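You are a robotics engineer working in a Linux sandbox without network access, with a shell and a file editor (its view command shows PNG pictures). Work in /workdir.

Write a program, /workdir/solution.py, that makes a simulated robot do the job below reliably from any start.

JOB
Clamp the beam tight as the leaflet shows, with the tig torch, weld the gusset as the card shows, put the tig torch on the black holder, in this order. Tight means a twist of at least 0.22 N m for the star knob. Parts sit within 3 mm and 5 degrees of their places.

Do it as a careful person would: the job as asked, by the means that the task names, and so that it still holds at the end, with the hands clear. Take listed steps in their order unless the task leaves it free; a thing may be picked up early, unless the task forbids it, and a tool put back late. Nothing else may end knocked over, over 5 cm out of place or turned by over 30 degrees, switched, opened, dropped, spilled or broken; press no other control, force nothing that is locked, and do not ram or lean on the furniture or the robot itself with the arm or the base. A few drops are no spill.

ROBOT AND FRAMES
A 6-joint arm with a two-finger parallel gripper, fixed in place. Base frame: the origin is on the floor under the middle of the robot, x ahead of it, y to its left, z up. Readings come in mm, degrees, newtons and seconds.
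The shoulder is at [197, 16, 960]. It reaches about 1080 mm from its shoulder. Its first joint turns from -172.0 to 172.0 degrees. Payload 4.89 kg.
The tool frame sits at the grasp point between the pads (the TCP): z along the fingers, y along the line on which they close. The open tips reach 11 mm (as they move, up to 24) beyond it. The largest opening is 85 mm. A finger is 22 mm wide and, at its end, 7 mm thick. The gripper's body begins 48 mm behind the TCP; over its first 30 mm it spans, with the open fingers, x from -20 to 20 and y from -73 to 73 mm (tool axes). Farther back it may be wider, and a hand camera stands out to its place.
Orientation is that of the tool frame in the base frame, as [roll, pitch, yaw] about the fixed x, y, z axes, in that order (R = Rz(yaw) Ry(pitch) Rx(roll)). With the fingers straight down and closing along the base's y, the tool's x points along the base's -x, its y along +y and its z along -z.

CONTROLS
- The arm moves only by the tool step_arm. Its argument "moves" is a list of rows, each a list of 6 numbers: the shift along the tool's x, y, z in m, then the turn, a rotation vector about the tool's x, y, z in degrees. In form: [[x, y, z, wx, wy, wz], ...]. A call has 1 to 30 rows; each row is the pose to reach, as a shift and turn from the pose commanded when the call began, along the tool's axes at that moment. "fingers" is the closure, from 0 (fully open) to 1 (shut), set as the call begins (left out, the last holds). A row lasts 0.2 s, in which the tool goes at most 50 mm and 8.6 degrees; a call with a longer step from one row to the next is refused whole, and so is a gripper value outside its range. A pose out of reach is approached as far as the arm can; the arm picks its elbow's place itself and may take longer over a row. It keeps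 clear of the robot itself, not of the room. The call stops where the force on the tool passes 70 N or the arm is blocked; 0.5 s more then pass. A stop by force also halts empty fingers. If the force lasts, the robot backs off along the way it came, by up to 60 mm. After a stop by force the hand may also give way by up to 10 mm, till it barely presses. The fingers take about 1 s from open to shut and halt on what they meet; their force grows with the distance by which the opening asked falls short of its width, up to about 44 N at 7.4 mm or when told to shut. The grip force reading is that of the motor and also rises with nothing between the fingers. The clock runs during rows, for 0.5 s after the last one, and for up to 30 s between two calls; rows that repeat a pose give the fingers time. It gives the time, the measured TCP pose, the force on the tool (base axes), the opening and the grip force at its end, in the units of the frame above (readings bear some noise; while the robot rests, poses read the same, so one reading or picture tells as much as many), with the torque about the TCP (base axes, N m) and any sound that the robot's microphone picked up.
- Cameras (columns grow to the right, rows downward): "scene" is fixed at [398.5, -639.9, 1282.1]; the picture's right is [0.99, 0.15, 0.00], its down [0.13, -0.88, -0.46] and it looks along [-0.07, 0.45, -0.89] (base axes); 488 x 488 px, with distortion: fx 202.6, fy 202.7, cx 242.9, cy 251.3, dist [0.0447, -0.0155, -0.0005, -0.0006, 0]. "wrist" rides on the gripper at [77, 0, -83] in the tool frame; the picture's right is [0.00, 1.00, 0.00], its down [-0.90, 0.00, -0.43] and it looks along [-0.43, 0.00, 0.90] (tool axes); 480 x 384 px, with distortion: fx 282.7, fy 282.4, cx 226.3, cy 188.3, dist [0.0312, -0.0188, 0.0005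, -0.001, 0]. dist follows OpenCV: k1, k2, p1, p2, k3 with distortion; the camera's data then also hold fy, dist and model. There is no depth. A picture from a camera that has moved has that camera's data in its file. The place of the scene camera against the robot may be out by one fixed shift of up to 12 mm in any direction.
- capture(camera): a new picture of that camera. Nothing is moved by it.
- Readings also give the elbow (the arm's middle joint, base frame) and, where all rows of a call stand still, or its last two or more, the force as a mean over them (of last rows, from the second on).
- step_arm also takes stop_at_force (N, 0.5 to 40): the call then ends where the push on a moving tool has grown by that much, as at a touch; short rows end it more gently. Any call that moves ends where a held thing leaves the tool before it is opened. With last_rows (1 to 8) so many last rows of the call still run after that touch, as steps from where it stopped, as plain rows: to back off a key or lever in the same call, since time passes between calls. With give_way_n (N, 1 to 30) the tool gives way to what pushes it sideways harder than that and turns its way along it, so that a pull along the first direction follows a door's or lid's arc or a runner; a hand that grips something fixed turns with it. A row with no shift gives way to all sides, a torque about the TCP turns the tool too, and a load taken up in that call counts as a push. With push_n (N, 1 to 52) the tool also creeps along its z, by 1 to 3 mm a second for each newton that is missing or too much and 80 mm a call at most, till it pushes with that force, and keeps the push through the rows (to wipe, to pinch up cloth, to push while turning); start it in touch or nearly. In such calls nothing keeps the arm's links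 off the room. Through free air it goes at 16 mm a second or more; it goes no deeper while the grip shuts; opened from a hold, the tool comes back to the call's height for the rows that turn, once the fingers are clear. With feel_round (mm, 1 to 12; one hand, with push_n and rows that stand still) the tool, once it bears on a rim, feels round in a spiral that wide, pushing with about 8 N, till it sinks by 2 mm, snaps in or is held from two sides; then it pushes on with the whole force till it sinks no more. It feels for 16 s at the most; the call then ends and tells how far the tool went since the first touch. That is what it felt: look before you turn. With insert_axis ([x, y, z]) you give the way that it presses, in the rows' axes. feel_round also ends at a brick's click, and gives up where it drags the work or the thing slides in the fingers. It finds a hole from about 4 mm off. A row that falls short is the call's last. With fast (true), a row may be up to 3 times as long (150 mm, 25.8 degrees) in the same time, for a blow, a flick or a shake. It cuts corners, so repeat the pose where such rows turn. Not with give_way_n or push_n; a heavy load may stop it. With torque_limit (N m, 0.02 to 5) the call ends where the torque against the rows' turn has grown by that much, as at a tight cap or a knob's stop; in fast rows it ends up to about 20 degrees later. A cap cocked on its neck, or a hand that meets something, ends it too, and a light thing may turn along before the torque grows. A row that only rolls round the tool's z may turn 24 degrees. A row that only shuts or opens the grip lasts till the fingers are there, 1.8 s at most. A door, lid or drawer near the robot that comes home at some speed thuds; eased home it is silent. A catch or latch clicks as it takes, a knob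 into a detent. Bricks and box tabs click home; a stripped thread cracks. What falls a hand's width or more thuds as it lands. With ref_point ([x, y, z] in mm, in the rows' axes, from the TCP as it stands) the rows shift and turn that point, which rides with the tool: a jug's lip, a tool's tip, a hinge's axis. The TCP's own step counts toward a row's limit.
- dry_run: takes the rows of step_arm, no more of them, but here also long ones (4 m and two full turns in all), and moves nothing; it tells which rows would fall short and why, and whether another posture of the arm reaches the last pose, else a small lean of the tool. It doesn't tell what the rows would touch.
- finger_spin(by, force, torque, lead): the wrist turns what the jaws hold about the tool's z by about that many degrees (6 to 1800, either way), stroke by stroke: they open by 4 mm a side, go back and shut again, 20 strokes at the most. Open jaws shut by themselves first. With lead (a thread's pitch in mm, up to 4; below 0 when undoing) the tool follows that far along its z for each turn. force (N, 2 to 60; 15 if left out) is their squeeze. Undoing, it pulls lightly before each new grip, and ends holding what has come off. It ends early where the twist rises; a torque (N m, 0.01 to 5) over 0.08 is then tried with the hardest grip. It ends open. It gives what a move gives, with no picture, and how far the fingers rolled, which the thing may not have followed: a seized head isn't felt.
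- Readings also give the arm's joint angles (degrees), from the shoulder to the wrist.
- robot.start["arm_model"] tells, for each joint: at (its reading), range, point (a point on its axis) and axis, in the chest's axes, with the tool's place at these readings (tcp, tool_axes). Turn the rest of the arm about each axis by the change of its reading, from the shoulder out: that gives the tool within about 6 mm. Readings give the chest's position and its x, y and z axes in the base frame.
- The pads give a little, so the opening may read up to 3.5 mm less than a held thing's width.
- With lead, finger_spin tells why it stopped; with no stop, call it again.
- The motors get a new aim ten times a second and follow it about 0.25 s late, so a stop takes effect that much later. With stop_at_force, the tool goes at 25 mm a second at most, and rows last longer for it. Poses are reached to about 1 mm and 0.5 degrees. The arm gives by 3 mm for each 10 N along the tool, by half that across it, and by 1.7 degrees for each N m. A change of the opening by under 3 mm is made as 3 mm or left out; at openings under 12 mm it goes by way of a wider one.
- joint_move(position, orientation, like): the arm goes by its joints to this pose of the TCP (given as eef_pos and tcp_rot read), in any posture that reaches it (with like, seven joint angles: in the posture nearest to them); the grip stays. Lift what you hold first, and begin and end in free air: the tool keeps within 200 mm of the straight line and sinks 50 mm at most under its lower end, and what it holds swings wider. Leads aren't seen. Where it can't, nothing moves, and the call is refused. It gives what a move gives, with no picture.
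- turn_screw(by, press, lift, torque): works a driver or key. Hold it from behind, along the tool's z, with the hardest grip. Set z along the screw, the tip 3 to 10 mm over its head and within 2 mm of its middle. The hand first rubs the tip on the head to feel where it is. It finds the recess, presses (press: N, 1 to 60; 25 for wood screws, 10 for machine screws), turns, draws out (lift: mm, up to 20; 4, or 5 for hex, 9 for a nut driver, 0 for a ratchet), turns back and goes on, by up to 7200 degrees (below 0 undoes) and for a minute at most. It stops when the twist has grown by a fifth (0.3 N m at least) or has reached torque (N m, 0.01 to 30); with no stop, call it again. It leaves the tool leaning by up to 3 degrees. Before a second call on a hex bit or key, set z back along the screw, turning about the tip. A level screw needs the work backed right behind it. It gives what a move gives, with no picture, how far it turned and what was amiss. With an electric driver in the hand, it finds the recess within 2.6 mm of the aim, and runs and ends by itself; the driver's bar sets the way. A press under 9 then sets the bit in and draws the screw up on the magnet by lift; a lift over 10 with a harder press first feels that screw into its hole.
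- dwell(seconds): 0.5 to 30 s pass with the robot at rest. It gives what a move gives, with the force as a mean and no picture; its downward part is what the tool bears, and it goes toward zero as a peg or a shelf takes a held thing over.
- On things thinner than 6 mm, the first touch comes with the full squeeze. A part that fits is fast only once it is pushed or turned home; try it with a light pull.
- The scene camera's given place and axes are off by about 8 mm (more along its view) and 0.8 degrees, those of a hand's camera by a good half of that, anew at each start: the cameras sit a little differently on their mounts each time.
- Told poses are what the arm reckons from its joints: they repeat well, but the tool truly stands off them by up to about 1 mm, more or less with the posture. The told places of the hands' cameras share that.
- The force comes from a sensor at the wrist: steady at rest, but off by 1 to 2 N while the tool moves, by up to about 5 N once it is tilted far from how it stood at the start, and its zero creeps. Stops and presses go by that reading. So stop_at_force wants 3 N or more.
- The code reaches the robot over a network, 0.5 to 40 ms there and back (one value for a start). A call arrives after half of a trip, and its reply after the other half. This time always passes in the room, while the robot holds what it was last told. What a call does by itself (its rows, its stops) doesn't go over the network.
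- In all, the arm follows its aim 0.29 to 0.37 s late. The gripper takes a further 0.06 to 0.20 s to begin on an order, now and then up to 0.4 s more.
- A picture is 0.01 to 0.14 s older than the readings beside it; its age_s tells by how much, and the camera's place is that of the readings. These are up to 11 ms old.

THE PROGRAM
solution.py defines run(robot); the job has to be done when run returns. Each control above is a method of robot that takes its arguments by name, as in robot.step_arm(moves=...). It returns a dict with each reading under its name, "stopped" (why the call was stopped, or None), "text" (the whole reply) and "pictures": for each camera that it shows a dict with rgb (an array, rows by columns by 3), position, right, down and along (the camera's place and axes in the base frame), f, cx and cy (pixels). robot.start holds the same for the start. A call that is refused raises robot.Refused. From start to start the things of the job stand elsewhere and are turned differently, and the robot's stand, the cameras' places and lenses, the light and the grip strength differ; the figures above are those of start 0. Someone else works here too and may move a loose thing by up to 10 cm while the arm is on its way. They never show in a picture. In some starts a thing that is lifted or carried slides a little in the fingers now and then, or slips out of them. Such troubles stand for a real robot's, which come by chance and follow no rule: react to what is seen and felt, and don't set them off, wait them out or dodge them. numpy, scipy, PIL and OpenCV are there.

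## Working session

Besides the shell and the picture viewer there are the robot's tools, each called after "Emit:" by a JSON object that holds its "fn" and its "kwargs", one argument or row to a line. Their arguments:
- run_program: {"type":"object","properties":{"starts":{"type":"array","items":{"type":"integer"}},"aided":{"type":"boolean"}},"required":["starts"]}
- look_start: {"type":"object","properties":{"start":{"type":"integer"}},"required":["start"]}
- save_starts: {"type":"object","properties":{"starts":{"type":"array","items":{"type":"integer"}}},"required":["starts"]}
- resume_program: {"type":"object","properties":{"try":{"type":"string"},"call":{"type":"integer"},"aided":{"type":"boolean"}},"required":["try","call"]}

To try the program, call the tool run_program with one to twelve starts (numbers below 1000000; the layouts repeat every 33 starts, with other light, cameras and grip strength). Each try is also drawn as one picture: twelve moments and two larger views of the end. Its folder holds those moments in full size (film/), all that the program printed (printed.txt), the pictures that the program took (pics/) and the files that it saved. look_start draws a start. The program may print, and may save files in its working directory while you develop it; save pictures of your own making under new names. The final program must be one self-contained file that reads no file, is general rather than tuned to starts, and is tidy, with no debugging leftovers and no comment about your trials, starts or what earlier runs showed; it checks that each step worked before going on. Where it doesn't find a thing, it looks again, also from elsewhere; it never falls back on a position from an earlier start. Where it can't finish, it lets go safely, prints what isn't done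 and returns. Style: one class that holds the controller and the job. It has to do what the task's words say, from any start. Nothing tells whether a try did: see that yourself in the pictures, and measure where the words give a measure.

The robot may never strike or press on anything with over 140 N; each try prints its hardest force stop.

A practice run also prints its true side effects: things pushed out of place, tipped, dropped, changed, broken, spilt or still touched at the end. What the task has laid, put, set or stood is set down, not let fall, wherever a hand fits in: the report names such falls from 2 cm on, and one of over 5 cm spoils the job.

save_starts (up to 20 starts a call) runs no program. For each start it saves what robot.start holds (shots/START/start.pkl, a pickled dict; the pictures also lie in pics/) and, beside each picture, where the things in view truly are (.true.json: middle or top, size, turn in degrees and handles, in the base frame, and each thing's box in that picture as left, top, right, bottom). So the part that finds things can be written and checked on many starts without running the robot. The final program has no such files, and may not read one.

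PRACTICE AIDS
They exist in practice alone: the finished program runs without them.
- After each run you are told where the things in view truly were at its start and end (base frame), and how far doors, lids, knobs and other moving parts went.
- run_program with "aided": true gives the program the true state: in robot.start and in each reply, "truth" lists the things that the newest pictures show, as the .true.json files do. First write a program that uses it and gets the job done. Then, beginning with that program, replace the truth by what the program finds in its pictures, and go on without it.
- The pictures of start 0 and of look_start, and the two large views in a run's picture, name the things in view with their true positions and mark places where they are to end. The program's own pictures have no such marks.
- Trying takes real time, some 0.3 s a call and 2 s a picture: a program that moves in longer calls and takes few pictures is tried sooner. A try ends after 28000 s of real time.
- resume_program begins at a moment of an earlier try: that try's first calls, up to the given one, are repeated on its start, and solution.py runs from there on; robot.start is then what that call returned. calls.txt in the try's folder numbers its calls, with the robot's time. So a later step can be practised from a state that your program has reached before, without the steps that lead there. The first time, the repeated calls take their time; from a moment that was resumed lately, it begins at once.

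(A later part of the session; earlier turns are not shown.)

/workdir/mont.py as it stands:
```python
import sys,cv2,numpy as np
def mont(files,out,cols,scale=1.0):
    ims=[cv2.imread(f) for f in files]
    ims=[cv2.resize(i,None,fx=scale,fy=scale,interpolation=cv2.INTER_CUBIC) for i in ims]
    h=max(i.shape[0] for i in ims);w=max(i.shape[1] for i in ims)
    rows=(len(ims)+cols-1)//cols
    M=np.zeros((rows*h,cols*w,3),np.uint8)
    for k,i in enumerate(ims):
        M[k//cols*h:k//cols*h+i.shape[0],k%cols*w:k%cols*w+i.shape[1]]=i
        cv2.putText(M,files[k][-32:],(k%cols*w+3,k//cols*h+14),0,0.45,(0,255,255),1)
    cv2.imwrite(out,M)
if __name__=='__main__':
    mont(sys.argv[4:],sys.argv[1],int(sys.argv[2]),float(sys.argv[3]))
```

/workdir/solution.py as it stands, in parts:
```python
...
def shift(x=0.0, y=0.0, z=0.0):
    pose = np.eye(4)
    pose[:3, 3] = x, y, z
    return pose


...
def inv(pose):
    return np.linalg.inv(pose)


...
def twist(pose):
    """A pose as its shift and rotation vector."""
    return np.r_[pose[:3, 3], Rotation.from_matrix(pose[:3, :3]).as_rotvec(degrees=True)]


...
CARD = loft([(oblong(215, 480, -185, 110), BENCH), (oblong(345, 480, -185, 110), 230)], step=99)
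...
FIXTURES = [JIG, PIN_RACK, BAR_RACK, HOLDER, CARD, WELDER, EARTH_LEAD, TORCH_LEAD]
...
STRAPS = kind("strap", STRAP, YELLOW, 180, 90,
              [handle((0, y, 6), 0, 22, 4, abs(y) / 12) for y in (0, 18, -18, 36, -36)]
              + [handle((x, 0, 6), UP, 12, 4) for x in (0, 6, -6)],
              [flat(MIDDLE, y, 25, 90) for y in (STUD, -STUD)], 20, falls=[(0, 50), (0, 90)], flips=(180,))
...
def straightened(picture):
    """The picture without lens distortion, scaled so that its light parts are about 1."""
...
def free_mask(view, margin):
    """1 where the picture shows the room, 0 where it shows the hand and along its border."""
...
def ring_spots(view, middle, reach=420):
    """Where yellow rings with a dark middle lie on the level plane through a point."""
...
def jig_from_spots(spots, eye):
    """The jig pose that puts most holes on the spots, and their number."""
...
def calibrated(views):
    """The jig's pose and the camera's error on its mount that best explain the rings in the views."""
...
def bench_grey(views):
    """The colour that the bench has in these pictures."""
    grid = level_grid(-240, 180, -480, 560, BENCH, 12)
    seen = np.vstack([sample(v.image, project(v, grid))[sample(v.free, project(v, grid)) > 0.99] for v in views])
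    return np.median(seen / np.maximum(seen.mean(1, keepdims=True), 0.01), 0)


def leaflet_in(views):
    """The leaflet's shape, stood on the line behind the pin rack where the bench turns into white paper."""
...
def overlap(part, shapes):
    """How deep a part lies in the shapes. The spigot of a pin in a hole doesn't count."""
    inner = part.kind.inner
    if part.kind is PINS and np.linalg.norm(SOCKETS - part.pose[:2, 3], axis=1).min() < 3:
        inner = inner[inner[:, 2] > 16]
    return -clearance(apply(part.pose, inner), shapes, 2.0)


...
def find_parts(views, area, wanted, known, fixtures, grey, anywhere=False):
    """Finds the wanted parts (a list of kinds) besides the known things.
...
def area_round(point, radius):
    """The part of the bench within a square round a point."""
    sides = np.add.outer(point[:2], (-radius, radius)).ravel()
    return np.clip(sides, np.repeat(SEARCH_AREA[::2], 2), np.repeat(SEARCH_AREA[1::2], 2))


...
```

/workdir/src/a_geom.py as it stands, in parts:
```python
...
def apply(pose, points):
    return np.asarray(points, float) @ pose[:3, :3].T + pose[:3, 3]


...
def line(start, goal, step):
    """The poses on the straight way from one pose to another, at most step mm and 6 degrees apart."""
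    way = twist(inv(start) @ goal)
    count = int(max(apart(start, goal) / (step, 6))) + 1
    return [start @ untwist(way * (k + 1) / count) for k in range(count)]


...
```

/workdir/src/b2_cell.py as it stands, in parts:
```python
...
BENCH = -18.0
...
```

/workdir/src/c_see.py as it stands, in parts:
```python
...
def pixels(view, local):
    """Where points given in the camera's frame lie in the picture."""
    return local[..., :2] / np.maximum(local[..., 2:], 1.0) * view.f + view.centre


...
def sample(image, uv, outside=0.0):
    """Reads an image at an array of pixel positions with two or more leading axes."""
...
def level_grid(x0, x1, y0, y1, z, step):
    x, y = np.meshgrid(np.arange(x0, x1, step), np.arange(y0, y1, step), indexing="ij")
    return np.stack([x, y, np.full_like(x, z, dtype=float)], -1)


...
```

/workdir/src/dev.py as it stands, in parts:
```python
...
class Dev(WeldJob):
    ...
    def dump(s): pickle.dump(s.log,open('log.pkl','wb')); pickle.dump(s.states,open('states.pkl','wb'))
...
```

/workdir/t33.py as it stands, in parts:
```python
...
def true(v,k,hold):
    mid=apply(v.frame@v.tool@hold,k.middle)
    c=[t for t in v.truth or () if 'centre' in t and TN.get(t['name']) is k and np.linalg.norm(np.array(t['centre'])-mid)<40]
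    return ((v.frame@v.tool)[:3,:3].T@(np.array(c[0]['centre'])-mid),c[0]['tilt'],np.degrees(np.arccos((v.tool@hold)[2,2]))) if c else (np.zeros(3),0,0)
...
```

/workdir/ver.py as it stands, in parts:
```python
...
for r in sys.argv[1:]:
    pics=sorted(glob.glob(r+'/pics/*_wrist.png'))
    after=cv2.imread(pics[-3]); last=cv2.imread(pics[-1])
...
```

View /workdir/v/a.png

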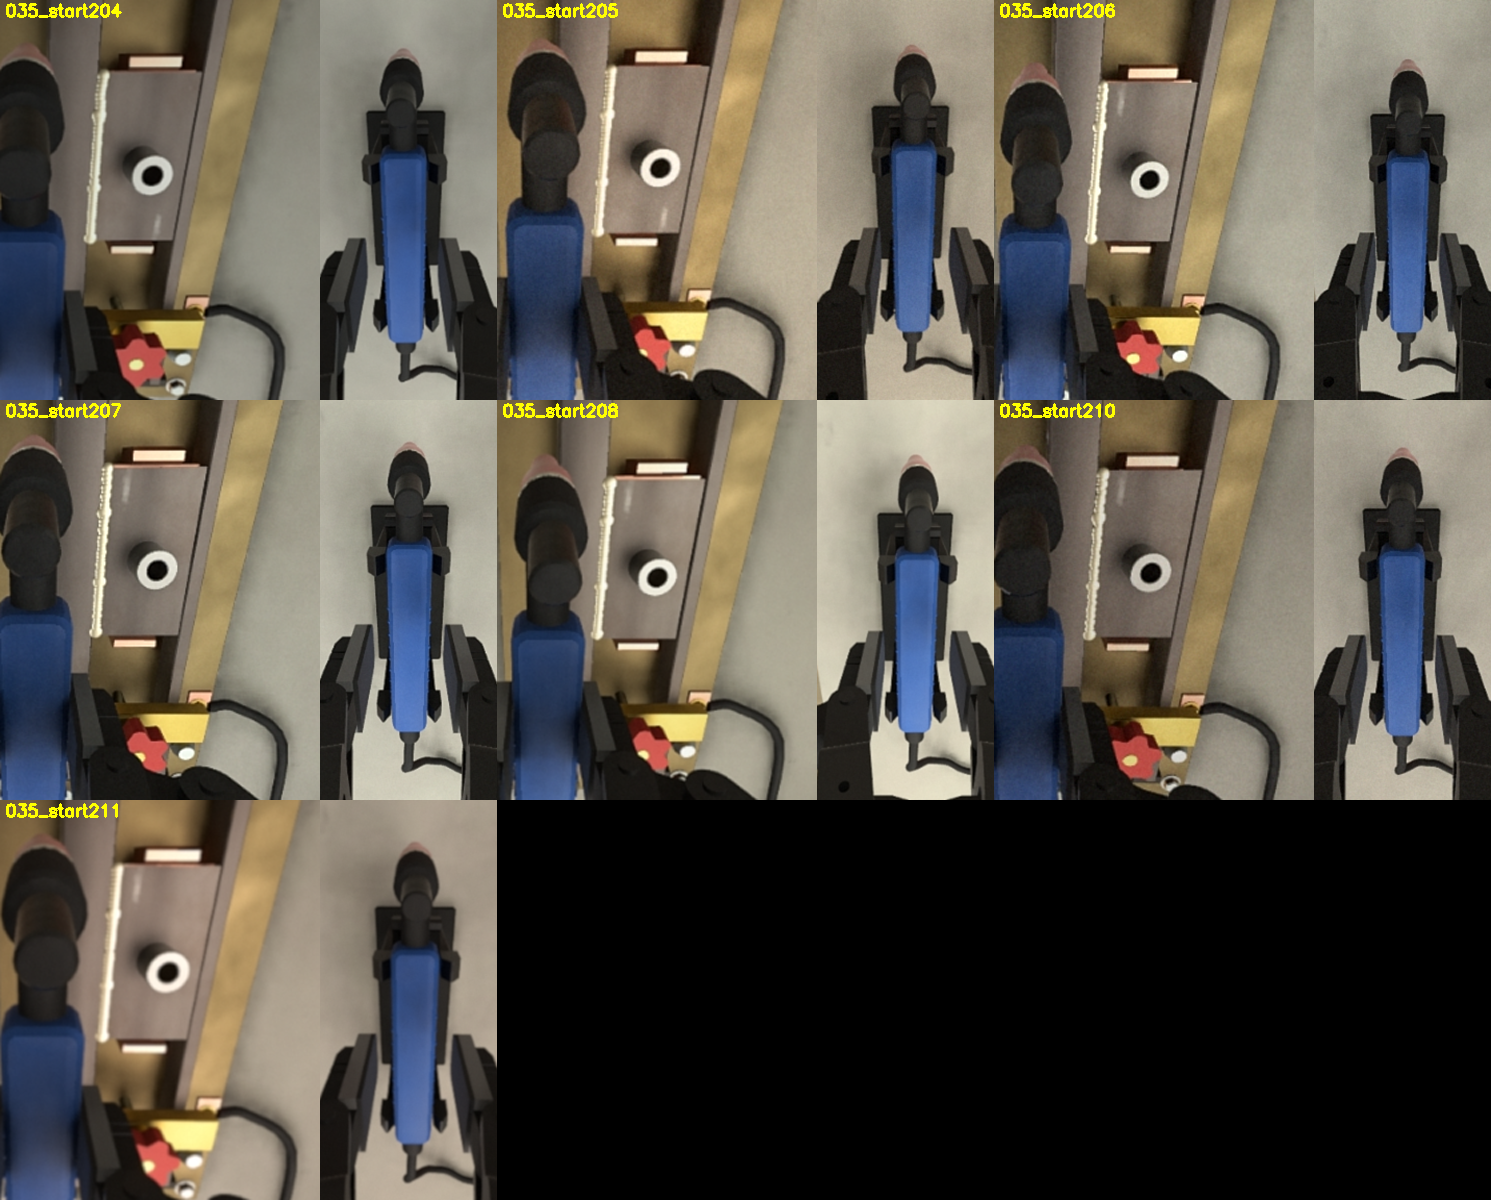

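```bash
cd /workdir; cat runs/035_start209/pics/002_wrist.json; echo; cat runs/035_start209/pics/000_wrist.json; echo; ls runs/035_start209/pics/*_wrist.png | wc -l; ls runs/035_start209/pics/*_wrist.png | sed 's/.*\///; s/_wrist.png//' | tr '\n' ' '; echo; awk '{print $1,$2,$4}' runs/035_start209/calls.txt | sed -n '440,560p' | tr '\n' ';'; cat src/dev.py; cat mk.sh
```

```text
{"position": [747.8, -0.6, 1178.1], "right": [0.001, 1.0, -0.0025], "down": [0.9639, -0.0003, 0.2662], "along": [0.2662, -0.0027, -0.9639], "f": 282.7, "cx": 226.3, "cy": 188.3, "fy": 282.4, "dist": [0.0312, -0.0188, 0.0005, -0.001, 0], "model": "radial", "age_s": 0.072}
{"position": [483.3, -22.8, 1124.8], "right": [0.0002, 1.0, -0.0015], "down": [0.9028, 0.0004, 0.43], "along": [0.43, -0.0014, -0.9028], "f": 282.7, "cx": 226.3, "cy": 188.3, "fy": 282.4, "dist": [0.0312, -0.0188, 0.0005, -0.001, 0], "model": "radial", "age_s": 0.093}
293
000 002 005 007 010 012 015 017 020 022 025 027 030 032 035 037 039 042 044 046 049 051 053 056 058 060 063 065 067 070 072 074 077 079 083 088 092 098 102 106 110 116 119 124 127 133 139 144 148 152 159 162 164 166 169 171 173 175 178 180 182 184 188 192 196 201 205 209 212 219 222 224 227 229 232 237 240 247 250 252 254 257 261 266 271 275 277 279 281 284 293 295 297 300 304 314 318 320 322 324 327 338 342 347 350 355 358 362 366 371 374 378 382 387 391 395 398 404 407 409 418 421 423 425 427 429 431 433 435 437 440 442 444 446 448 450 452 454 456 458 460 462 464 466 468 470 472 475 477 479 481 483 485 487 489 491 493 495 497 499 501 503 505 507 509 511 513 516 518 520 522 524 526 528 530 533 535 537 539 541 543 545 547 550 552 554 556 558 560 562 564 567 569 571 573 575 577 579 581 584 586 588 590 592 594 596 598 601 603 605 607 609 611 613 615 617 619 621 623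 625 627 629 631 633 636 638 640 642 644 646 648 650 652 654 656 658 660 662 664 666 669 671 673 675 677 679 681 683 685 687 689 691 693 695 697 699 701 703 705 707 709 711 713 715 717 719 721 723 725 728 730 732 734 736 738 740 742 744 746 748 750 752 754 756 758 760 762 764 766 768 770 772 774 
440 793.6 capture;441 795.7 step_arm;442 795.7 capture;443 797.7 step_arm;444 797.8 capture;445 799.8 step_arm;446 799.8 capture;447 801.9 step_arm;448 801.9 capture;449 803.9 step_arm;450 803.9 capture;451 806.0 step_arm;452 806.0 capture;453 808.1 step_arm;454 808.1 capture;455 810.1 step_arm;456 810.1 capture;457 812.4 step_arm;458 812.4 capture;459 814.7 step_arm;460 814.7 capture;461 816.9 step_arm;462 816.9 capture;463 818.9 step_arm;464 818.9 capture;465 821.0 step_arm;466 821.0 capture;467 823.1 step_arm;468 823.1 capture;469 825.1 step_arm;470 825.1 capture;471 827.2 step_arm;472 827.2 capture;473 841.1 step_arm;474 841.1 capture;475 843.2 step_arm;476 843.2 capture;477 845.3 step_arm;478 845.3 capture;479 847.3 step_arm;480 847.3 capture;481 874.3 step_arm;482 874.3 capture;483 876.2 step_arm;484 876.2 capture;485 878.3 step_arm;486 878.3 capture;487 880.1 step_arm;488 880.1 capture;489 903.4 step_arm;490 903.4 capture;491 905.4 step_arm;492 905.4 capture;493 907.3 step_arm;494 907.3 capture;495 909.4 step_arm;496 909.4 capture;497 937.6 step_arm;498 937.6 capture;499 939.7 step_arm;500 939.7 capture;501 941.8 step_arm;502 941.8 capture;503 943.9 step_arm;504 943.9 capture;505 968.5 step_arm;506 968.5 capture;507 971.0 step_arm;508 971.0 capture;509 972.9 step_arm;510 972.9 capture;511 974.7 step_arm;512 974.7 capture;513 998.0 step_arm;514 998.0 capture;515 1000.0 step_arm;516 1000.0 capture;517 1002.1 step_arm;518 1002.1 capture;519 1004.2 step_arm;520 1004.2 capture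;521 1031.9 step_arm;522 1031.9 capture;523 1034.0 step_arm;524 1034.0 capture;525 1035.8 step_arm;526 1035.8 capture;527 1037.9 step_arm;528 1037.9 capture;529 1066.0 step_arm;530 1066.0 capture;531 1068.0 step_arm;532 1068.0 capture;533 1070.1 step_arm;534 1070.1 capture;535 1072.1 step_arm;536 1072.1 capture;537 1103.7 step_arm;538 1103.7 capture;539 1105.7 step_arm;540 1105.7 capture;541 1107.8 step_arm;542 1107.8 capture;543 1109.7 step_arm;544 1109.7 capture;545 1141.8 step_arm;546 1141.8 capture;547 1143.8 step_arm;548 1143.8 capture;549 1145.9 step_arm;550 1145.9 capture;551 1148.0 step_arm;552 1148.0 capture;553 1175.3 step_arm;554 1175.3 capture;555 1177.4 step_arm;556 1177.4 capture;557 1179.5 step_arm;558 1179.5 capture;559 1181.5 step_arm;560 1181.5 capture;
import pickle,time,traceback
np.set_printoptions(suppress=True,linewidth=200,precision=1)
NAMES={'locating pin':(PINS,22.5,0),'short square tube':(TUBES,12.5,90),'flat bar':(BARS,12.5,90),'channel rib':(RIBS,12.5,0),'gusset':(GUSSETS,13,90),'clamp strap':(STRAPS,6,0),'star knob':(KNOBS,12.5,0)}
KINDS={k.name:k for k in KIT+(TORCHES,)}
def pz(p): return np.r_[p[:3,3],yaw_of(p),np.degrees(np.arccos(np.clip(p[2,2],-1,1)))]
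class Dev(WeldJob):
    def __init__(s,robot):
        super().__init__(robot); s.log=[]; s.tag=''; s.truth=robot.start.get('truth'); s.ncall=0; s.states={}
        class R:
            def __getattr__(_,k):
                f=getattr(robot,k)
                if not callable(f) or k=='Refused': return f
                def g(**a):
                    o=f(**a); s.ncall+=1
                    if k=='capture': s.truth=o.get('truth'); s.pic=o['pictures'][a['camera']]
                    elif k!='step_arm' or o['stopped'] and "row's line" not in o['text'] or 'push_n' in a or 'heard' in o['text'] or 'sound' in o['text'] or 'reach' in o['text']: s.say('   reply',k,' | '.join(l for l in o['text'].split('\n') if not l.startswith(('chest','elbow','joint','t:','wrist_torque','grip_f'))))
                    return o
                return g
        s.robot=R(); s.out=open('dev.txt','w')
        g=globals(); ex,rf=examine,refined
        g['DEBUG']=lambda *a:s.say(' .',*a) if s.tag.startswith('loc') and float(a[5].split()[0])>0.3 else None
        def ex2(views,k,pose,*a,**kw):
            f=ex(views,k,pose,*a,**kw); s.fit=(pose,f); return f
        g['examine']=ex2
    def say(s,*a): print(f'[{s.ncall} t={s.reply["t"]:.0f}]',*a,file=s.out,flush=True)
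    def fitmsg(s,frame=None):
        p,f=s.fit; d=twist(inv(p)@f.pose); return f'd{d} sup {f.support:.2f} col {f.colour:.2f} seen {f.seen:.0f}'
    def look(s):
        v=super().look()
        s.log.append(dict(tag=s.tag,call=s.ncall,pic=s.pic,pose=v.pose,tool=v.tool,opening=v.opening,frame=s.frame,truth=s.truth,hold=s.load.hold if s.load else None,part=getattr(s,'cur',None),things=[(t.kind.name,t.pose) for t in s.things()]))
        return v
    def checkpoint(s):
        s.states[s.ncall]=dict(frame=s.frame,aim=s.aim,opening=s.opening,mounts=s.mounts[:40],correction=s.correction,grey=s.grey,leaflet=s.fixed[-1],loose=[(t.kind.name,t.pose) for t in s.loose],seated=[(t.kind.name,t.pose) for t in s.seated])
    def restore(s,d):
        for k in('frame','aim','opening','mounts','correction','grey'): setattr(s,k,d[k])
        s.loose,s.seated=([thing(KINDS[n],p) for n,p in d[k]] for k in('loose','seated')); s.margin=4; s.fixed=FIXTURES+[d['leaflet']] if 'leaflet' in d else FIXTURES+[placed(LEAFLET,shift(188,355,BENCH))]
    def dump(s): pickle.dump(s.log,open('log.pkl','wb')); pickle.dump(s.states,open('states.pkl','wb'))
    def calibrate(s):
        if RESUME: s.restore(RESUME); return None
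        s.tag='cal'; v=super().calibrate(); s.say('cal',twist(s.correction),twist(s.frame)); return v
    def survey(s,views=(),upset=False):
        if views is None: return
        s.tag='survey'; t0=time.time(); super().survey(views,upset); s.say('survey missing',s.fixed[-1].corners[0][[0,3],0],[k.name for k in s.missing()],[(t.kind.name,pz(t.pose)) for t in s.loose if tilt(t.pose)>3],round(time.time()-t0))
    def install(s,k,place):
        if any(t.kind is k and apart(t.pose,place)[0]<3 for t in s.seated): return
        s.checkpoint(); s.say('=====',k.name,place[:2,3]); return super().install(k,place)
    def weld(s):
        s.checkpoint(); s.say('===== weld'); return super().weld()
    def next_move(s,k,place):
        t0=time.time(); p=super().next_move(k,place)
        if p and p.grip is None: s.say('plan PUSH',pz(p.part.pose),pz(p.place),pz(p.start),f'c{p.cost:.1f} {time.time()-t0:.0f}s')
        elif p: s.say('plan','PARK '+str(pz(p.place)) if p.parking else '',p.part.kind.name,pz(p.part.pose),f'c{p.cost:.1f} lean {tilt(p.grip.tool):.0f}/{tilt(p.place@inv(p.grip.hold)):.0f} skew {p.grip.skew} open {p.opening:.0f}/{p.release:.0f} {time.time()-t0:.0f}s')
        return p
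    def locate(s,part):
        s.tag='loc '+part.kind.name; s.cur=(part.kind.name,part.pose); old=list(s.loose); t0=time.time(); r=super().locate(part)
        new=[t for t in s.loose if not any(t is o for o in old)]
        s.say('locate',part.kind.name,pz(part.pose),'->',f'm{r.measured}' if r and r.measured else 'WIDE','upset' if part.upset else '',[pz(t.pose) for t in new],f'{time.time()-t0:.0f}s',s.fitmsg()); return r
    def sight(s,part,spread):
        s.cur=(part.kind.name,part.pose); f=super().sight(part,spread); s.say(' ',s.tag,s.fitmsg()); return f
    def take(s,plan):
        s.tag='hover '+plan.part.kind.name; r=super().take(plan)
        s.say('  take',r,s.reply['width'],*(('hold dev',twist(s.load.hold@inv(plan.grip.hold))) if r else ())); return r
    def true_hold(s):
        L=s.load; mid=apply(s.frame@s.tool()@L.hold,L.kind.middle)
        c=[t for t in s.truth or () if 'centre' in t and np.linalg.norm(np.array(t['centre'])-mid)<40 and (NAMES.get(t['name'],[TORCHES if 'torch' in t['name'] else None])[0] is L.kind)]
        return f"true {(s.frame@s.tool())[:3,:3].T@(np.array(c[0]['centre'])-mid)} tilt {c[0]['tilt']}/{tilt(s.tool()@L.hold):.0f}" if c else ''
    def slid(s):
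        s.tag='held '+s.load.kind.name; h=s.load.hold
        if s.load.kind.long: s.look()
        r=super().slid(); s.say('  held',twist(s.load.hold@inv(h)),f'w {s.reply["width"]}',s.true_hold(),'CHANGED' if r else ''); return r
    def fingers(s,o):
        super().fingers(o)
        if o==0 and s.tag.startswith('hover'): s.tag='grasped'+s.tag[5:]
    def rise(s,h,*a):
        if s.load and s.tag.startswith('grasped'):
            if s.load.kind.long: s.look()
            m=s.load.marks; s.say('  grasped',f'sup {m.support:.2f} n {m.seen:.0f}' if m else 'nomarks',f'w {s.reply["width"]}',s.true_hold()); s.tag='lift'
        return super().rise(h,*a)
    def seam_brightness(s):
        s.tag='seam'; b=super().seam_brightness(); s.say('  seam',(b*100).round().astype(int).tolist()); return b
    def touch(s,*a):
        r=super().touch(*a); s.say('  touch',a,r,s.reply.get('mean force'),(s.tool()@s.load.hold@TORCH_HEAD)[:3,3]); return r
    def tighten(s,place):
        r=super().tighten(place); s.say('  TIGHT',r,'h %.1f'%s.height(place)); return r
    def feel(s,goal,step,force):
        r=super().feel(goal,step,force)
        if not r: s.say('   felt at',(s.tool()-goal)[:3,3],'F',s.frame[:3,:3].T@s.reply['wrist_force'],'T',(s.frame[:3,:3].T@s.reply['wrist_torque']*100).round())
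        return r
    def lower(s,place,enough):
        r=super().lower(place,enough); s.say('  lower',r,twist(inv(place)@s.tool()@s.load.hold)); return r
    def sits(s,part):
        s.tag='sits '+part.kind.name; r=super().sits(part)
        if not r or s.log[-1]['call']!=s.ncall or s.opening==85: s.say('  SITS',r,s.fitmsg())
        return r
    def put_torch_back(s,plan):
        super().put_torch_back(plan); s.tag='end'; s.look_at(((-10,0,25),150,0,0),((-10,0,25),260,0,-20))
RESUME=None
def run(robot):
    a=Dev(robot)
    try: a.run()
    except Exception: a.say(traceback.format_exc()); raise
    finally: a.dump()
#!/bin/bash
cd /workdir/src; cat a_geom.py b_arm.py b2_cell.py c_see.py c2_find.py d_job.py "$@" > ../solution.py; cd ..; python3 -c "import solution"
```

```bash
cd /workdir; P=runs/035_start209/pics; python3 mont.py v/a.png 4 0.85 $P/{395,398,404,407,409,418,421,423,425,427,429,431}_wrist.png; awk '{print $1,$2,$4}' runs/035_start209/calls.txt | sed -n '350,400p' | tr '\n' ';'
```

```text
350 648.4 capture;351 650.1 step_arm;352 653.1 step_arm;353 653.1 capture;354 655.0 step_arm;355 659.6 step_arm;356 660.9 step_arm;357 662.7 step_arm;358 662.7 capture;359 668.4 step_arm;360 670.1 step_arm;361 670.1 capture;362 674.4 step_arm;363 674.4 capture;364 677.5 step_arm;365 680.0 step_arm;366 681.0 step_arm;367 683.2 step_arm;368 686.0 step_arm;369 687.3 step_arm;370 690.3 step_arm;371 692.2 step_arm;372 692.2 capture;373 696.5 step_arm;374 696.5 capture;375 700.2 step_arm;376 700.2 capture;377 702.3 step_arm;378 702.3 capture;379 704.5 step_arm;380 704.5 capture;381 706.6 step_arm;382 706.6 capture;383 726.5 step_arm;384 726.5 capture;385 728.5 step_arm;386 728.5 capture;387 730.6 step_arm;388 730.6 capture;389 732.7 step_arm;390 732.7 capture;391 734.8 step_arm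;392 734.8 capture;393 736.9 step_arm;394 736.9 capture;395 738.9 step_arm;396 738.9 capture;397 741.2 step_arm;398 741.2 capture;399 743.5 step_arm;400 743.5 capture;
```

View /workdir/v/a.png

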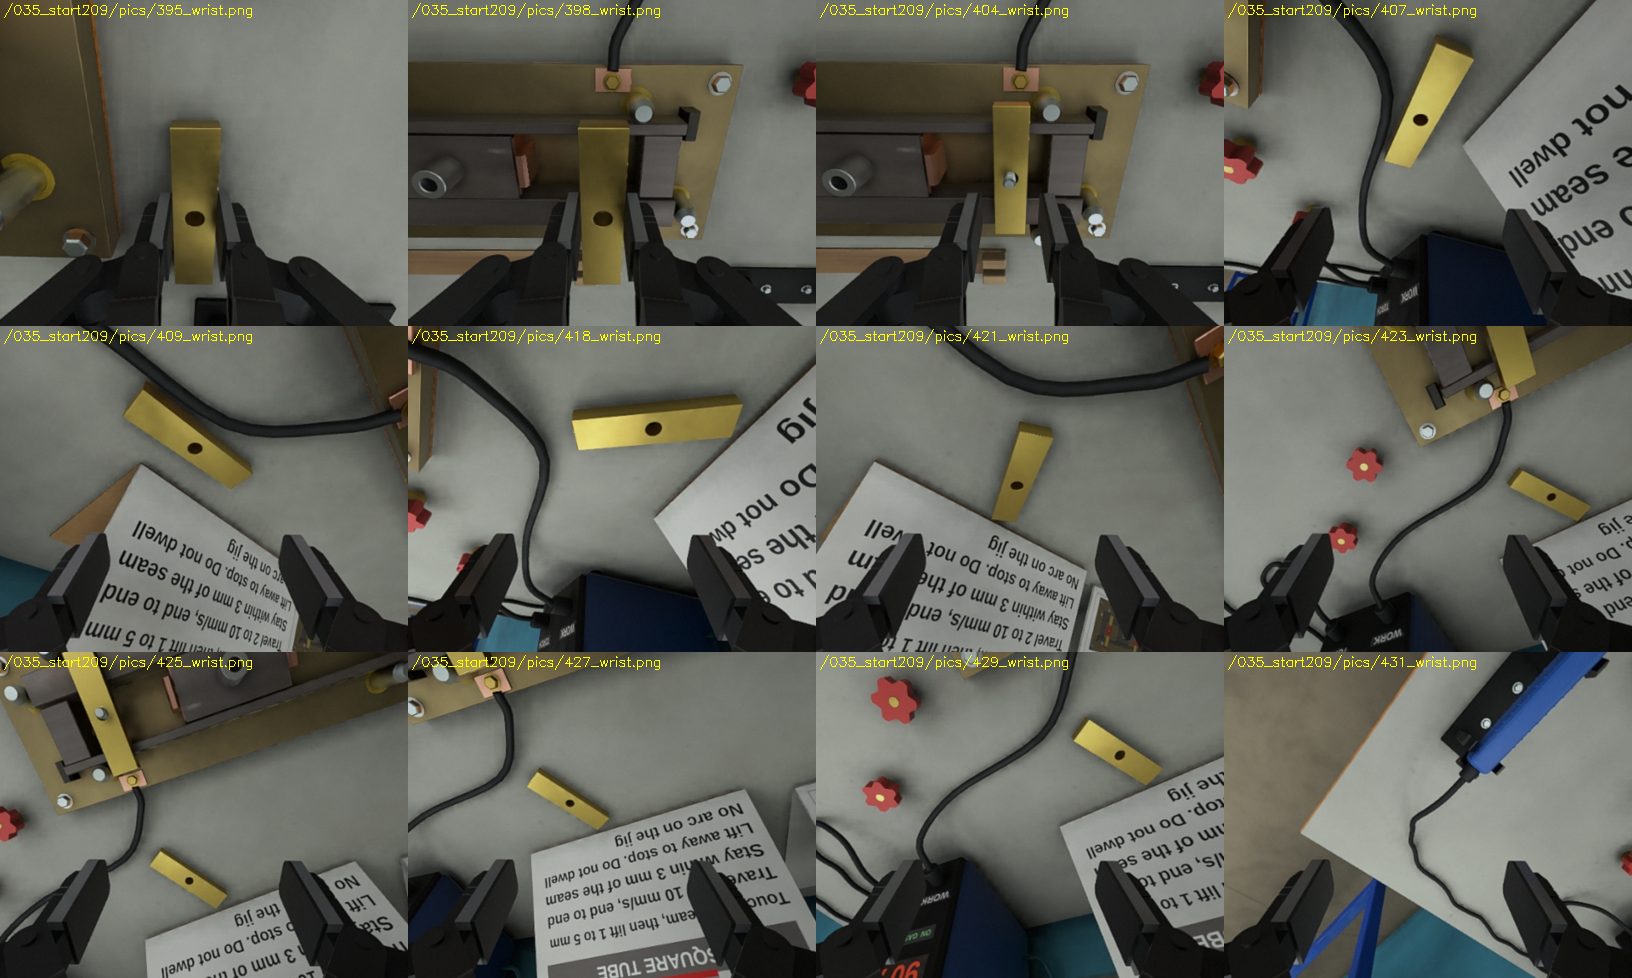

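```bash
cd /workdir; cat > rv.py <<'EOF'
# rebuilds calibrated views from a run's saved pictures
import json,glob,sys,os,pickle
from PIL import Image
from solution import *
np.set_printoptions(suppress=True,linewidth=200,precision=1)
MOUNT=np.eye(4); MOUNT[:3,:3]=np.array([[0,1,0],[-0.903,0,-0.43],[-0.43,0,0.903]]).T; MOUNT[:3,:3]=Rotation.from_matrix(MOUNT[:3,:3]).as_matrix(); MOUNT[:3,3]=77,0,-83
def raw(path):
    p=json.load(open(path[:-4]+'.json')); p['rgb']=np.array(Image.open(path).convert('RGB'))
    told=shift(*p['position']); told[:3,:3]=Rotation.from_matrix(np.array([p[k] for k in('right','down','along')]).T).as_matrix()
    im=straightened(p)
    v=Record(image=im,edges=im,f=p['f'],centre=np.array([p['cx'],p['cy']]),pose=told,tool=told@inv(MOUNT),opening=85.0,n=int(os.path.basename(path)[:3]))
    v.free=free_mask(v,20); return v
class Run:
    def __init__(s,r):
        s.r=r; s.files=sorted(glob.glob(r+'/pics/*_wrist.png')); s.nums=[int(os.path.basename(f)[:3]) for f in s.files]
        vs=[raw(f) for f in s.files[1:16]]
        for k,v in enumerate(vs):
            c=v.pose[:3,3]+v.pose[:3,2]*(760-v.pose[2,3])/v.pose[2,2]
            jig,n=jig_from_spots(ring_spots(v,c),v.pose[:3,3])
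            if n>=5: break
        cal=vs[k+1:k+11]
        for v in cal: v.pose=inv(jig)@v.pose; v.tool=inv(jig)@v.tool
        f=calibrated(cal); s.frame=jig@f.jig; s.mount=f.mount; s.first=k+2; s.err=f.error
    def view(s,n):
        v=raw(s.files[s.nums.index(n)]); v.pose=inv(s.frame)@v.pose@s.mount; v.tool=inv(s.frame)@v.tool; v.free=free_mask(v,6); return v
    def survey(s): return [s.view(n) for n in s.nums[s.first:s.first+31]]
EOF
cat > t50.py <<'EOF'
from rv import *
R=Run('runs/035_start209'); print(twist(R.frame),R.err)
S=R.survey(); grey=bench_grey(S); fixed=FIXTURES+[leaflet_in(S)]
vs=[R.view(n) for n in (418,421,423,425,427,429)]
for name,fx in (('all',fixed),('no card',[f for f in fixed if f is not CARD])):
    print(name,[(twist(t.pose),overlap(t,[CARD])) for t in find_parts(vs,area_round((180,-120),125),[STRAPS],[],fx,grey)])
vs=[R.view(n) for n in (407,409)]
print([(twist(t.pose),overlap(t,[CARD])) for t in find_parts(vs,area_round((180,-160),60),[STRAPS],[],fixed,grey)])
EOF
OMP_NUM_THREADS=1 python3 t50.py
```

```text
[ 751.3 -201.3  757.2    0.     0.    -0.1] 0.125929139271733
all []
no card [(array([195. , -96.3, -18. ,   0. ,   0. , 125.8]), np.float64(12.232233047033631))]
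[(array([ 173.6, -163.2,  -18. ,    0. ,    0. ,    5.4]), np.float64(-25.83325776433375))]
```

```bash
cd /workdir; cat lay.py; cat > t51.py <<'EOF'
import json,glob,numpy as np
from lay import *
for s in range(33):
    T=[]
    for f in glob.glob(f'shots/{s}/pics/*.true.json')+glob.glob(f'shots/{s}/*.true.json'):
        d=json.load(open(f)); T+=d if isinstance(d,list) else d['things']
    c=[t for t in T if 'card' in t['name']]
    if s==0: print(c[:1]); print(sorted({t['name'] for t in T}))
EOF
python3 t51.py
```

```text
import json,pickle,sys,numpy as np,cv2
def layout(s):
    T={}
    for ss in (s%33,s%33+33):
      for c in('scene','wrist'):
        try: th=json.load(open(f'/workdir/shots/{ss}/pics/000_{c}.true.json'))['things']
        except FileNotFoundError: continue
        for t in th:
            if 'centre' in t and t['name']!='tig torch lead': T[(t['name'],tuple(t['centre']))]=t
    tt=[t for t in T.values() if t['name']=='tig torch'][0]
    a=np.radians(tt['yaw']+90);R=np.array([[np.cos(a),-np.sin(a)],[np.sin(a),np.cos(a)]])
    O=np.array(tt['centre'][:2])+R@[157.3,298.2]
    return O,a,R,list(T.values())
if __name__=='__main__':
    im=np.full((700,1400,3),255,np.uint8)
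    P=lambda p:(int(700-p[1]),int(350-p[0]))
    def rect(c,sz,yaw,col):
        a=np.radians(yaw);R=np.array([[np.cos(a),-np.sin(a)],[np.sin(a),np.cos(a)]])
        cv2.polylines(im,[np.array([P(c+R@(np.array(k)*sz[:2]/2)) for k in[(1,1),(1,-1),(-1,-1),(-1,1)]])],True,col,1)
    col={'locating pin':(255,0,0),'short square tube':(200,200,200),'flat bar':(150,200,150),'channel rib':(0,0,0),'gusset':(200,0,200),'clamp strap':(0,200,220),'star knob':(0,0,255),'tig torch':(255,150,0)}
    rect(np.zeros(2),np.array([152,400]),0,(0,100,100));rect(np.array([46,329.5]),np.array([88,157]),0,(0,100,200));rect(np.array([-126.5,20]),np.array([33,242]),0,(0,100,200))
    rng={}
    for s in range(33):
        O,a,R,T=layout(s)
        for t in T:
            p=(np.array(t['centre'][:2])-O)@R
            rng.setdefault(t['name'],[]).append(p)
            rect(p,np.array(t['size']),t['yaw']-np.degrees(a),col[t['name']])
            if t['tilt']: cv2.circle(im,P(p),14,(0,160,0),2); cv2.putText(im,str(s),P(p+[10,-14]),0,.6,(0,120,0),2)
        print(s,O.round(),round(np.degrees(a)),end=' | ')
    print()
    for k,v in rng.items(): print(k,np.min(v,0).round(),np.max(v,0).round())
    cv2.imwrite('v/b.png',im)
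[]
['channel rib', 'clamp strap', 'flat bar', 'gusset', 'locating pin', 'short square tube', 'star knob', 'tig torch']
```

```bash
cd /workdir; cat > t52.py <<'EOF'
from rv import *
import pickle
def ortho(views,area,step=1.0):
    g=level_grid(*area,BENCH,step); tot=np.zeros(g.shape,np.float32); w=np.zeros(g.shape[:2],np.float32)+1e-6
    for v in views:
        loc=apply(inv(v.pose),g); uv=pixels(v,loc); k=sample(v.free,uv)*(loc[...,2]>20)*(300/np.linalg.norm(loc,axis=2))**6
        tot+=sample(v.image,uv)*k[...,None]; w+=k
    return tot/w[...,None]
if __name__=='__main__':
    out=[]
    for r in sys.argv[1:]:
        R=Run(r); S=R.survey()
        pickle.dump([(v.n) for v in S],open('/tmp/x.pkl','wb'))
        im=(np.clip(ortho(S,(140,320,-320,200))*200,0,255)).astype(np.uint8)[::-1,::-1,::-1].copy()
        cv2.line(im,(200-110,320-215),(200+185,320-215),(0,0,255),1)
        cv2.putText(im,r[-8:]+f' L{int(r.split("start")[1])%33}',(3,175),0,0.5,(255,0,0),1); out.append(im)
    while len(out)%3: out.append(out[0]*0)
    cv2.imwrite('v/a.png',np.vstack([np.hstack(out[k:k+3]) for k in range(0,len(out),3)]))
EOF
time OMP_NUM_THREADS=1 python3 t52.py runs/035_start* runs/032_start{136,139,143,150,44,46,51,53,55,57,63,75}
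```

```text
real	0m53.835s
user	0m55.449s
sys	0m1.124s
```

View /workdir/v/a.png

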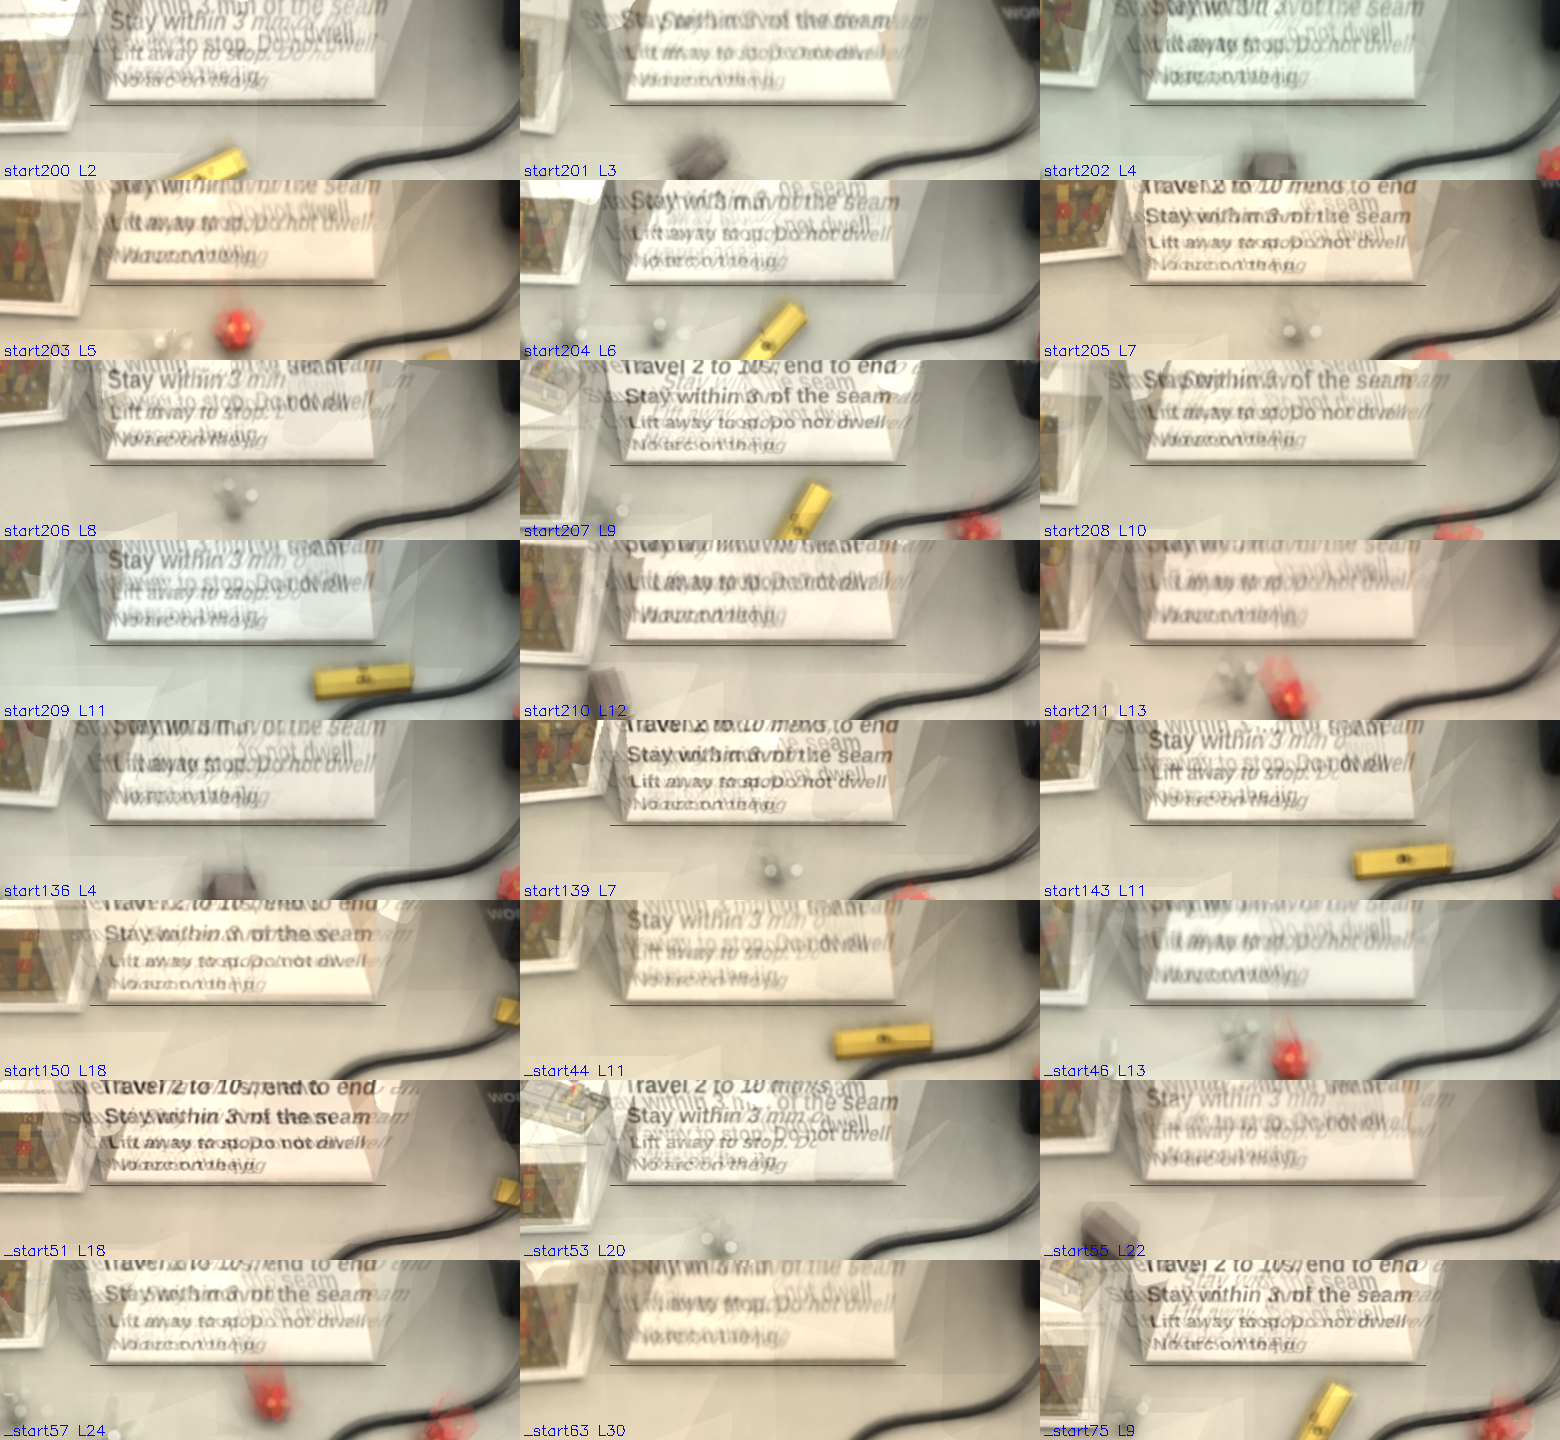

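```bash
cd /workdir; cat > t53.py <<'EOF'
from t52 import *
R=Run('runs/035_start209')
out=[]
for ns in ((407,409),(418,421),(423,425,427,429)):
    im=(np.clip(ortho([R.view(n) for n in ns],(100,320,-320,200),0.5)*200,0,255)).astype(np.uint8)[::-1,::-1,::-1].copy()
    cv2.line(im,(2*(200-110),2*(320-220)),(2*(200+185),2*(320-220)),(0,0,255),1); out.append(im)
cv2.imwrite('v/a.png',np.vstack(out))
EOF
OMP_NUM_THREADS=1 python3 t53.py; grep -n -B3 -A12 "PUSH" runs/032_start143/dev.txt | cut -c1-330 | head -80;  grep -n -B3 -A12 "PUSH" runs/032_start44/dev.txt | cut -c1-330 | head -60
```

```text
154-[297 t=532]   lower True [ 0.1  0.1  0.2  0.1  0.1 -0.2]
155-[300 t=536]   sits strap d[ 0.9 -0.1  0.   0.   0.  -0.3] sup 0.85 col 0.78 seen 105
156-[300 t=536] ===== strap [  8.5 105. ]
157:[300 t=536] plan PUSH [ 173.5 -163.1  -18.     5.4    0. ] [ 173.5 -123.1  -18.     5.4    0. ] [ 180.1 -162.4   19.6 -174.6  170. ] c3.5 1s
158-[305 t=548] locate strap [ 173.5 -163.1  -18.     5.4    0. ] -> m1  [array([ 173.3, -163.2,  -18. ,    5.3,    0. ])] 20s d[-0.2  0.1  0.   0.   0.  -0.1] sup 0.75 col 0.79 seen 255
159:[305 t=548] plan PUSH [ 173.3 -163.2  -18.     5.3    0. ] [ 173.3 -123.2  -18.     5.3    0. ] [ 179.9 -162.6   19.6 -174.7  170. ] c3.5 1s
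160-[309 t=557]    felt at [-0.4 -0.6  3.5] F [-0.1  0.2  1.1] T [-4. -3.  1.]
161-[310 t=557]    reply step_arm eef_pos: [933.3, -323.0, 776.4] | tcp_rot: [-179.7, 10.0, -174.5] | wrist_force: [1.2, -4.1, 9.7] | width: 0.0
162-[324 t=581]  .     strap [ 183. -160.  -12.] 0 5 0.84 0.80 650 1.07 True
163-[324 t=581]  .     strap [ 179. -108.  -12.] 0 5 0.41 0.39 669 0.36 0
164-[324 t=581]  .     strap [ 201. -127.  -12.] 0 0 0.35 0.24 668 0.26 0
165-[324 t=581] locate strap [ 174.8 -125.8  -18.     5.3    0. ] -> WIDE  [array([ 183.1, -159.8,  -18. ,    4.7,    0. ])] 44s d[ 0.1 -0.2 -0.1  0.   0.  -0.8] sup 0.24 col 0.25 seen 658
166:[324 t=581] plan PUSH [ 183.1 -159.8  -18.     4.7    0. ] [173.4 -40.2 -18.    4.7   0. ] [ 189.7 -159.2   19.6 -175.3  170. ] c4.3 2s
167-[328 t=591] locate strap [ 183.1 -159.8  -18.     4.7    0. ] -> m1  [array([ 183.2, -159.9,  -18. ,    4.7,    0. ])] 18s d[-0.2 -0.   0.   0.   0.  -0. ] sup 0.81 col 0.76 seen 256
168:[328 t=591] plan PUSH [ 183.2 -159.9  -18.     4.7    0. ] [173.4 -40.3 -18.    4.7   0. ] [ 189.8 -159.4   19.6 -175.3  170. ] c4.3 2s
169-[332 t=601]    felt at [0.  0.4 3.9] F [-0.3  0.3  1.2] T [-2. -3.  2.]
170-[333 t=601]    reply step_arm eef_pos: [933.1, -238.0, 777.4] | tcp_rot: [-179.8, 10.3, -175.3] | wrist_force: [-0.2, -1.5, 9.5] | width: 0.0
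171-[339 t=621] locate strap [174.8 -40.7 -18.    4.7   0. ] -> m1  [array([174.9, -41.4, -18. ,   5.3,   0. ])] 24s d[-0.1 -0.   0.   0.   0.  -0.1] sup 0.70 col 0.80 seen 265
172-[339 t=621] plan  strap [174.9 -41.4 -18.    5.3   0. ] c0.9 lean 10/10 skew 0 open 36/30 0s
173-[342 t=628]   hover strap d[0.1 0.1 0.  0.  0.  0. ] sup 0.88 col 0.89 seen 109
174-[346 t=632]   grasped sup 0.90 n 36 w 22.0 true [-1.9 -0.4  0.2] tilt 180/0
175-[347 t=634]   take True 22.0 hold dev [ 0.  -0.   0.1 -0.  -0.   0. ]
176-[349 t=638]   held [ 0. -0.  0. -0. -0.  0.] w 22.0 true [-0.6 -0.8  0.3] tilt 180/0 
177-[351 t=644]    felt at [0.5 0.  4.3] F [-0.3  0.   0.3] T [-1. -8.  1.]
178-[351 t=644]   lower True [-0.  -0.5  0.3  0.   0.1 -0.2]
179-[354 t=648]   sits strap d[ 0.8 -0.5  0.   0.   0.  -0.4] sup 0.89 col 0.84 seen 92
180-[354 t=648] ===== star knob [   8.5 -105. ]
161-[328 t=579]   lower True [-0.2 -0.2  0.1 -0.  -0.  -0.1]
162-[331 t=582]   sits strap d[-0.9 -0.3  0.   0.   0.  -0.2] sup 0.87 col 0.83 seen 106
163-[331 t=582] ===== strap [  8.5 105. ]
164:[331 t=582] plan PUSH [ 173.5 -163.1  -18.     5.3    0. ] [ 173.5 -123.1  -18.     5.3    0. ] [ 180.1 -162.5   19.6 -174.7  170. ] c3.5 1s
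165-[336 t=594] locate strap [ 173.5 -163.1  -18.     5.3    0. ] -> m1  [array([ 173.5, -163.1,  -18. ,    5.3,    0. ])] 17s d[-0.2  0.1  0.   0.   0.  -0.1] sup 0.70 col 0.78 seen 258
166:[336 t=594] plan PUSH [ 173.5 -163.1  -18.     5.3    0. ] [ 173.5 -123.1  -18.     5.3    0. ] [ 180.2 -162.5   19.6 -174.7  170. ] c3.5 3s
167-[340 t=604]    felt at [ 0.1 -0.3  3.9] F [ 0.7 -0.8  0.3] T [9. 4. 4.]
168-[341 t=604]    reply step_arm eef_pos: [933.8, -325.5, 776.7] | tcp_rot: [-179.8, 10.3, -175.0] | wrist_force: [0.7, -5.3, 8.6] | width: 0.0
169-[355 t=628]  .     strap [179. -95. -12.] 0 132 0.73 0.78 660 0.84 True
170-[355 t=628] locate strap [ 175.6 -125.2  -18.     5.3    0. ] -> WIDE  [array([178.6, -95.4, -18. , 131.9,   0. ])] 41s d[0.2 0.2 0.  0.  0.  0.1] sup 0.73 col 0.78 seen 660
171-[355 t=628] plan  strap [178.6 -95.4 -18.  131.9   0. ] c0.5 lean 10/10 skew 0 open 36/30 0s
172-[358 t=634]   hover strap d[ 0.1 -0.1  0.   0.   0.  -0.1] sup 0.86 col 0.89 seen 113
173-[362 t=639]   grasped sup 0.92 n 28 w 22.0 true [-0.1 -0.5 -0.1] tilt 180/0
174-[363 t=640]   take True 22.0 hold dev [-0.1  0.   0.   0.   0.  -0. ]
175-[365 t=646]   held [ 0.  0. -0.  0.  0. -0.] w 22.0 true [-0.2  0.  -0.5] tilt 180/0 
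176-[367 t=653]    felt at [0.  0.2 4.1] F [ 0.7 -0.6  0.5] T [10. 15. -1.]
177-[367 t=653]   lower True [-0.2  0.   0.1  0.  -0.1  0. ]
178-[370 t=656]   sits strap d[1.1 0.  0.  0.  0.  0.1] sup 0.84 col 0.68 seen 108
```

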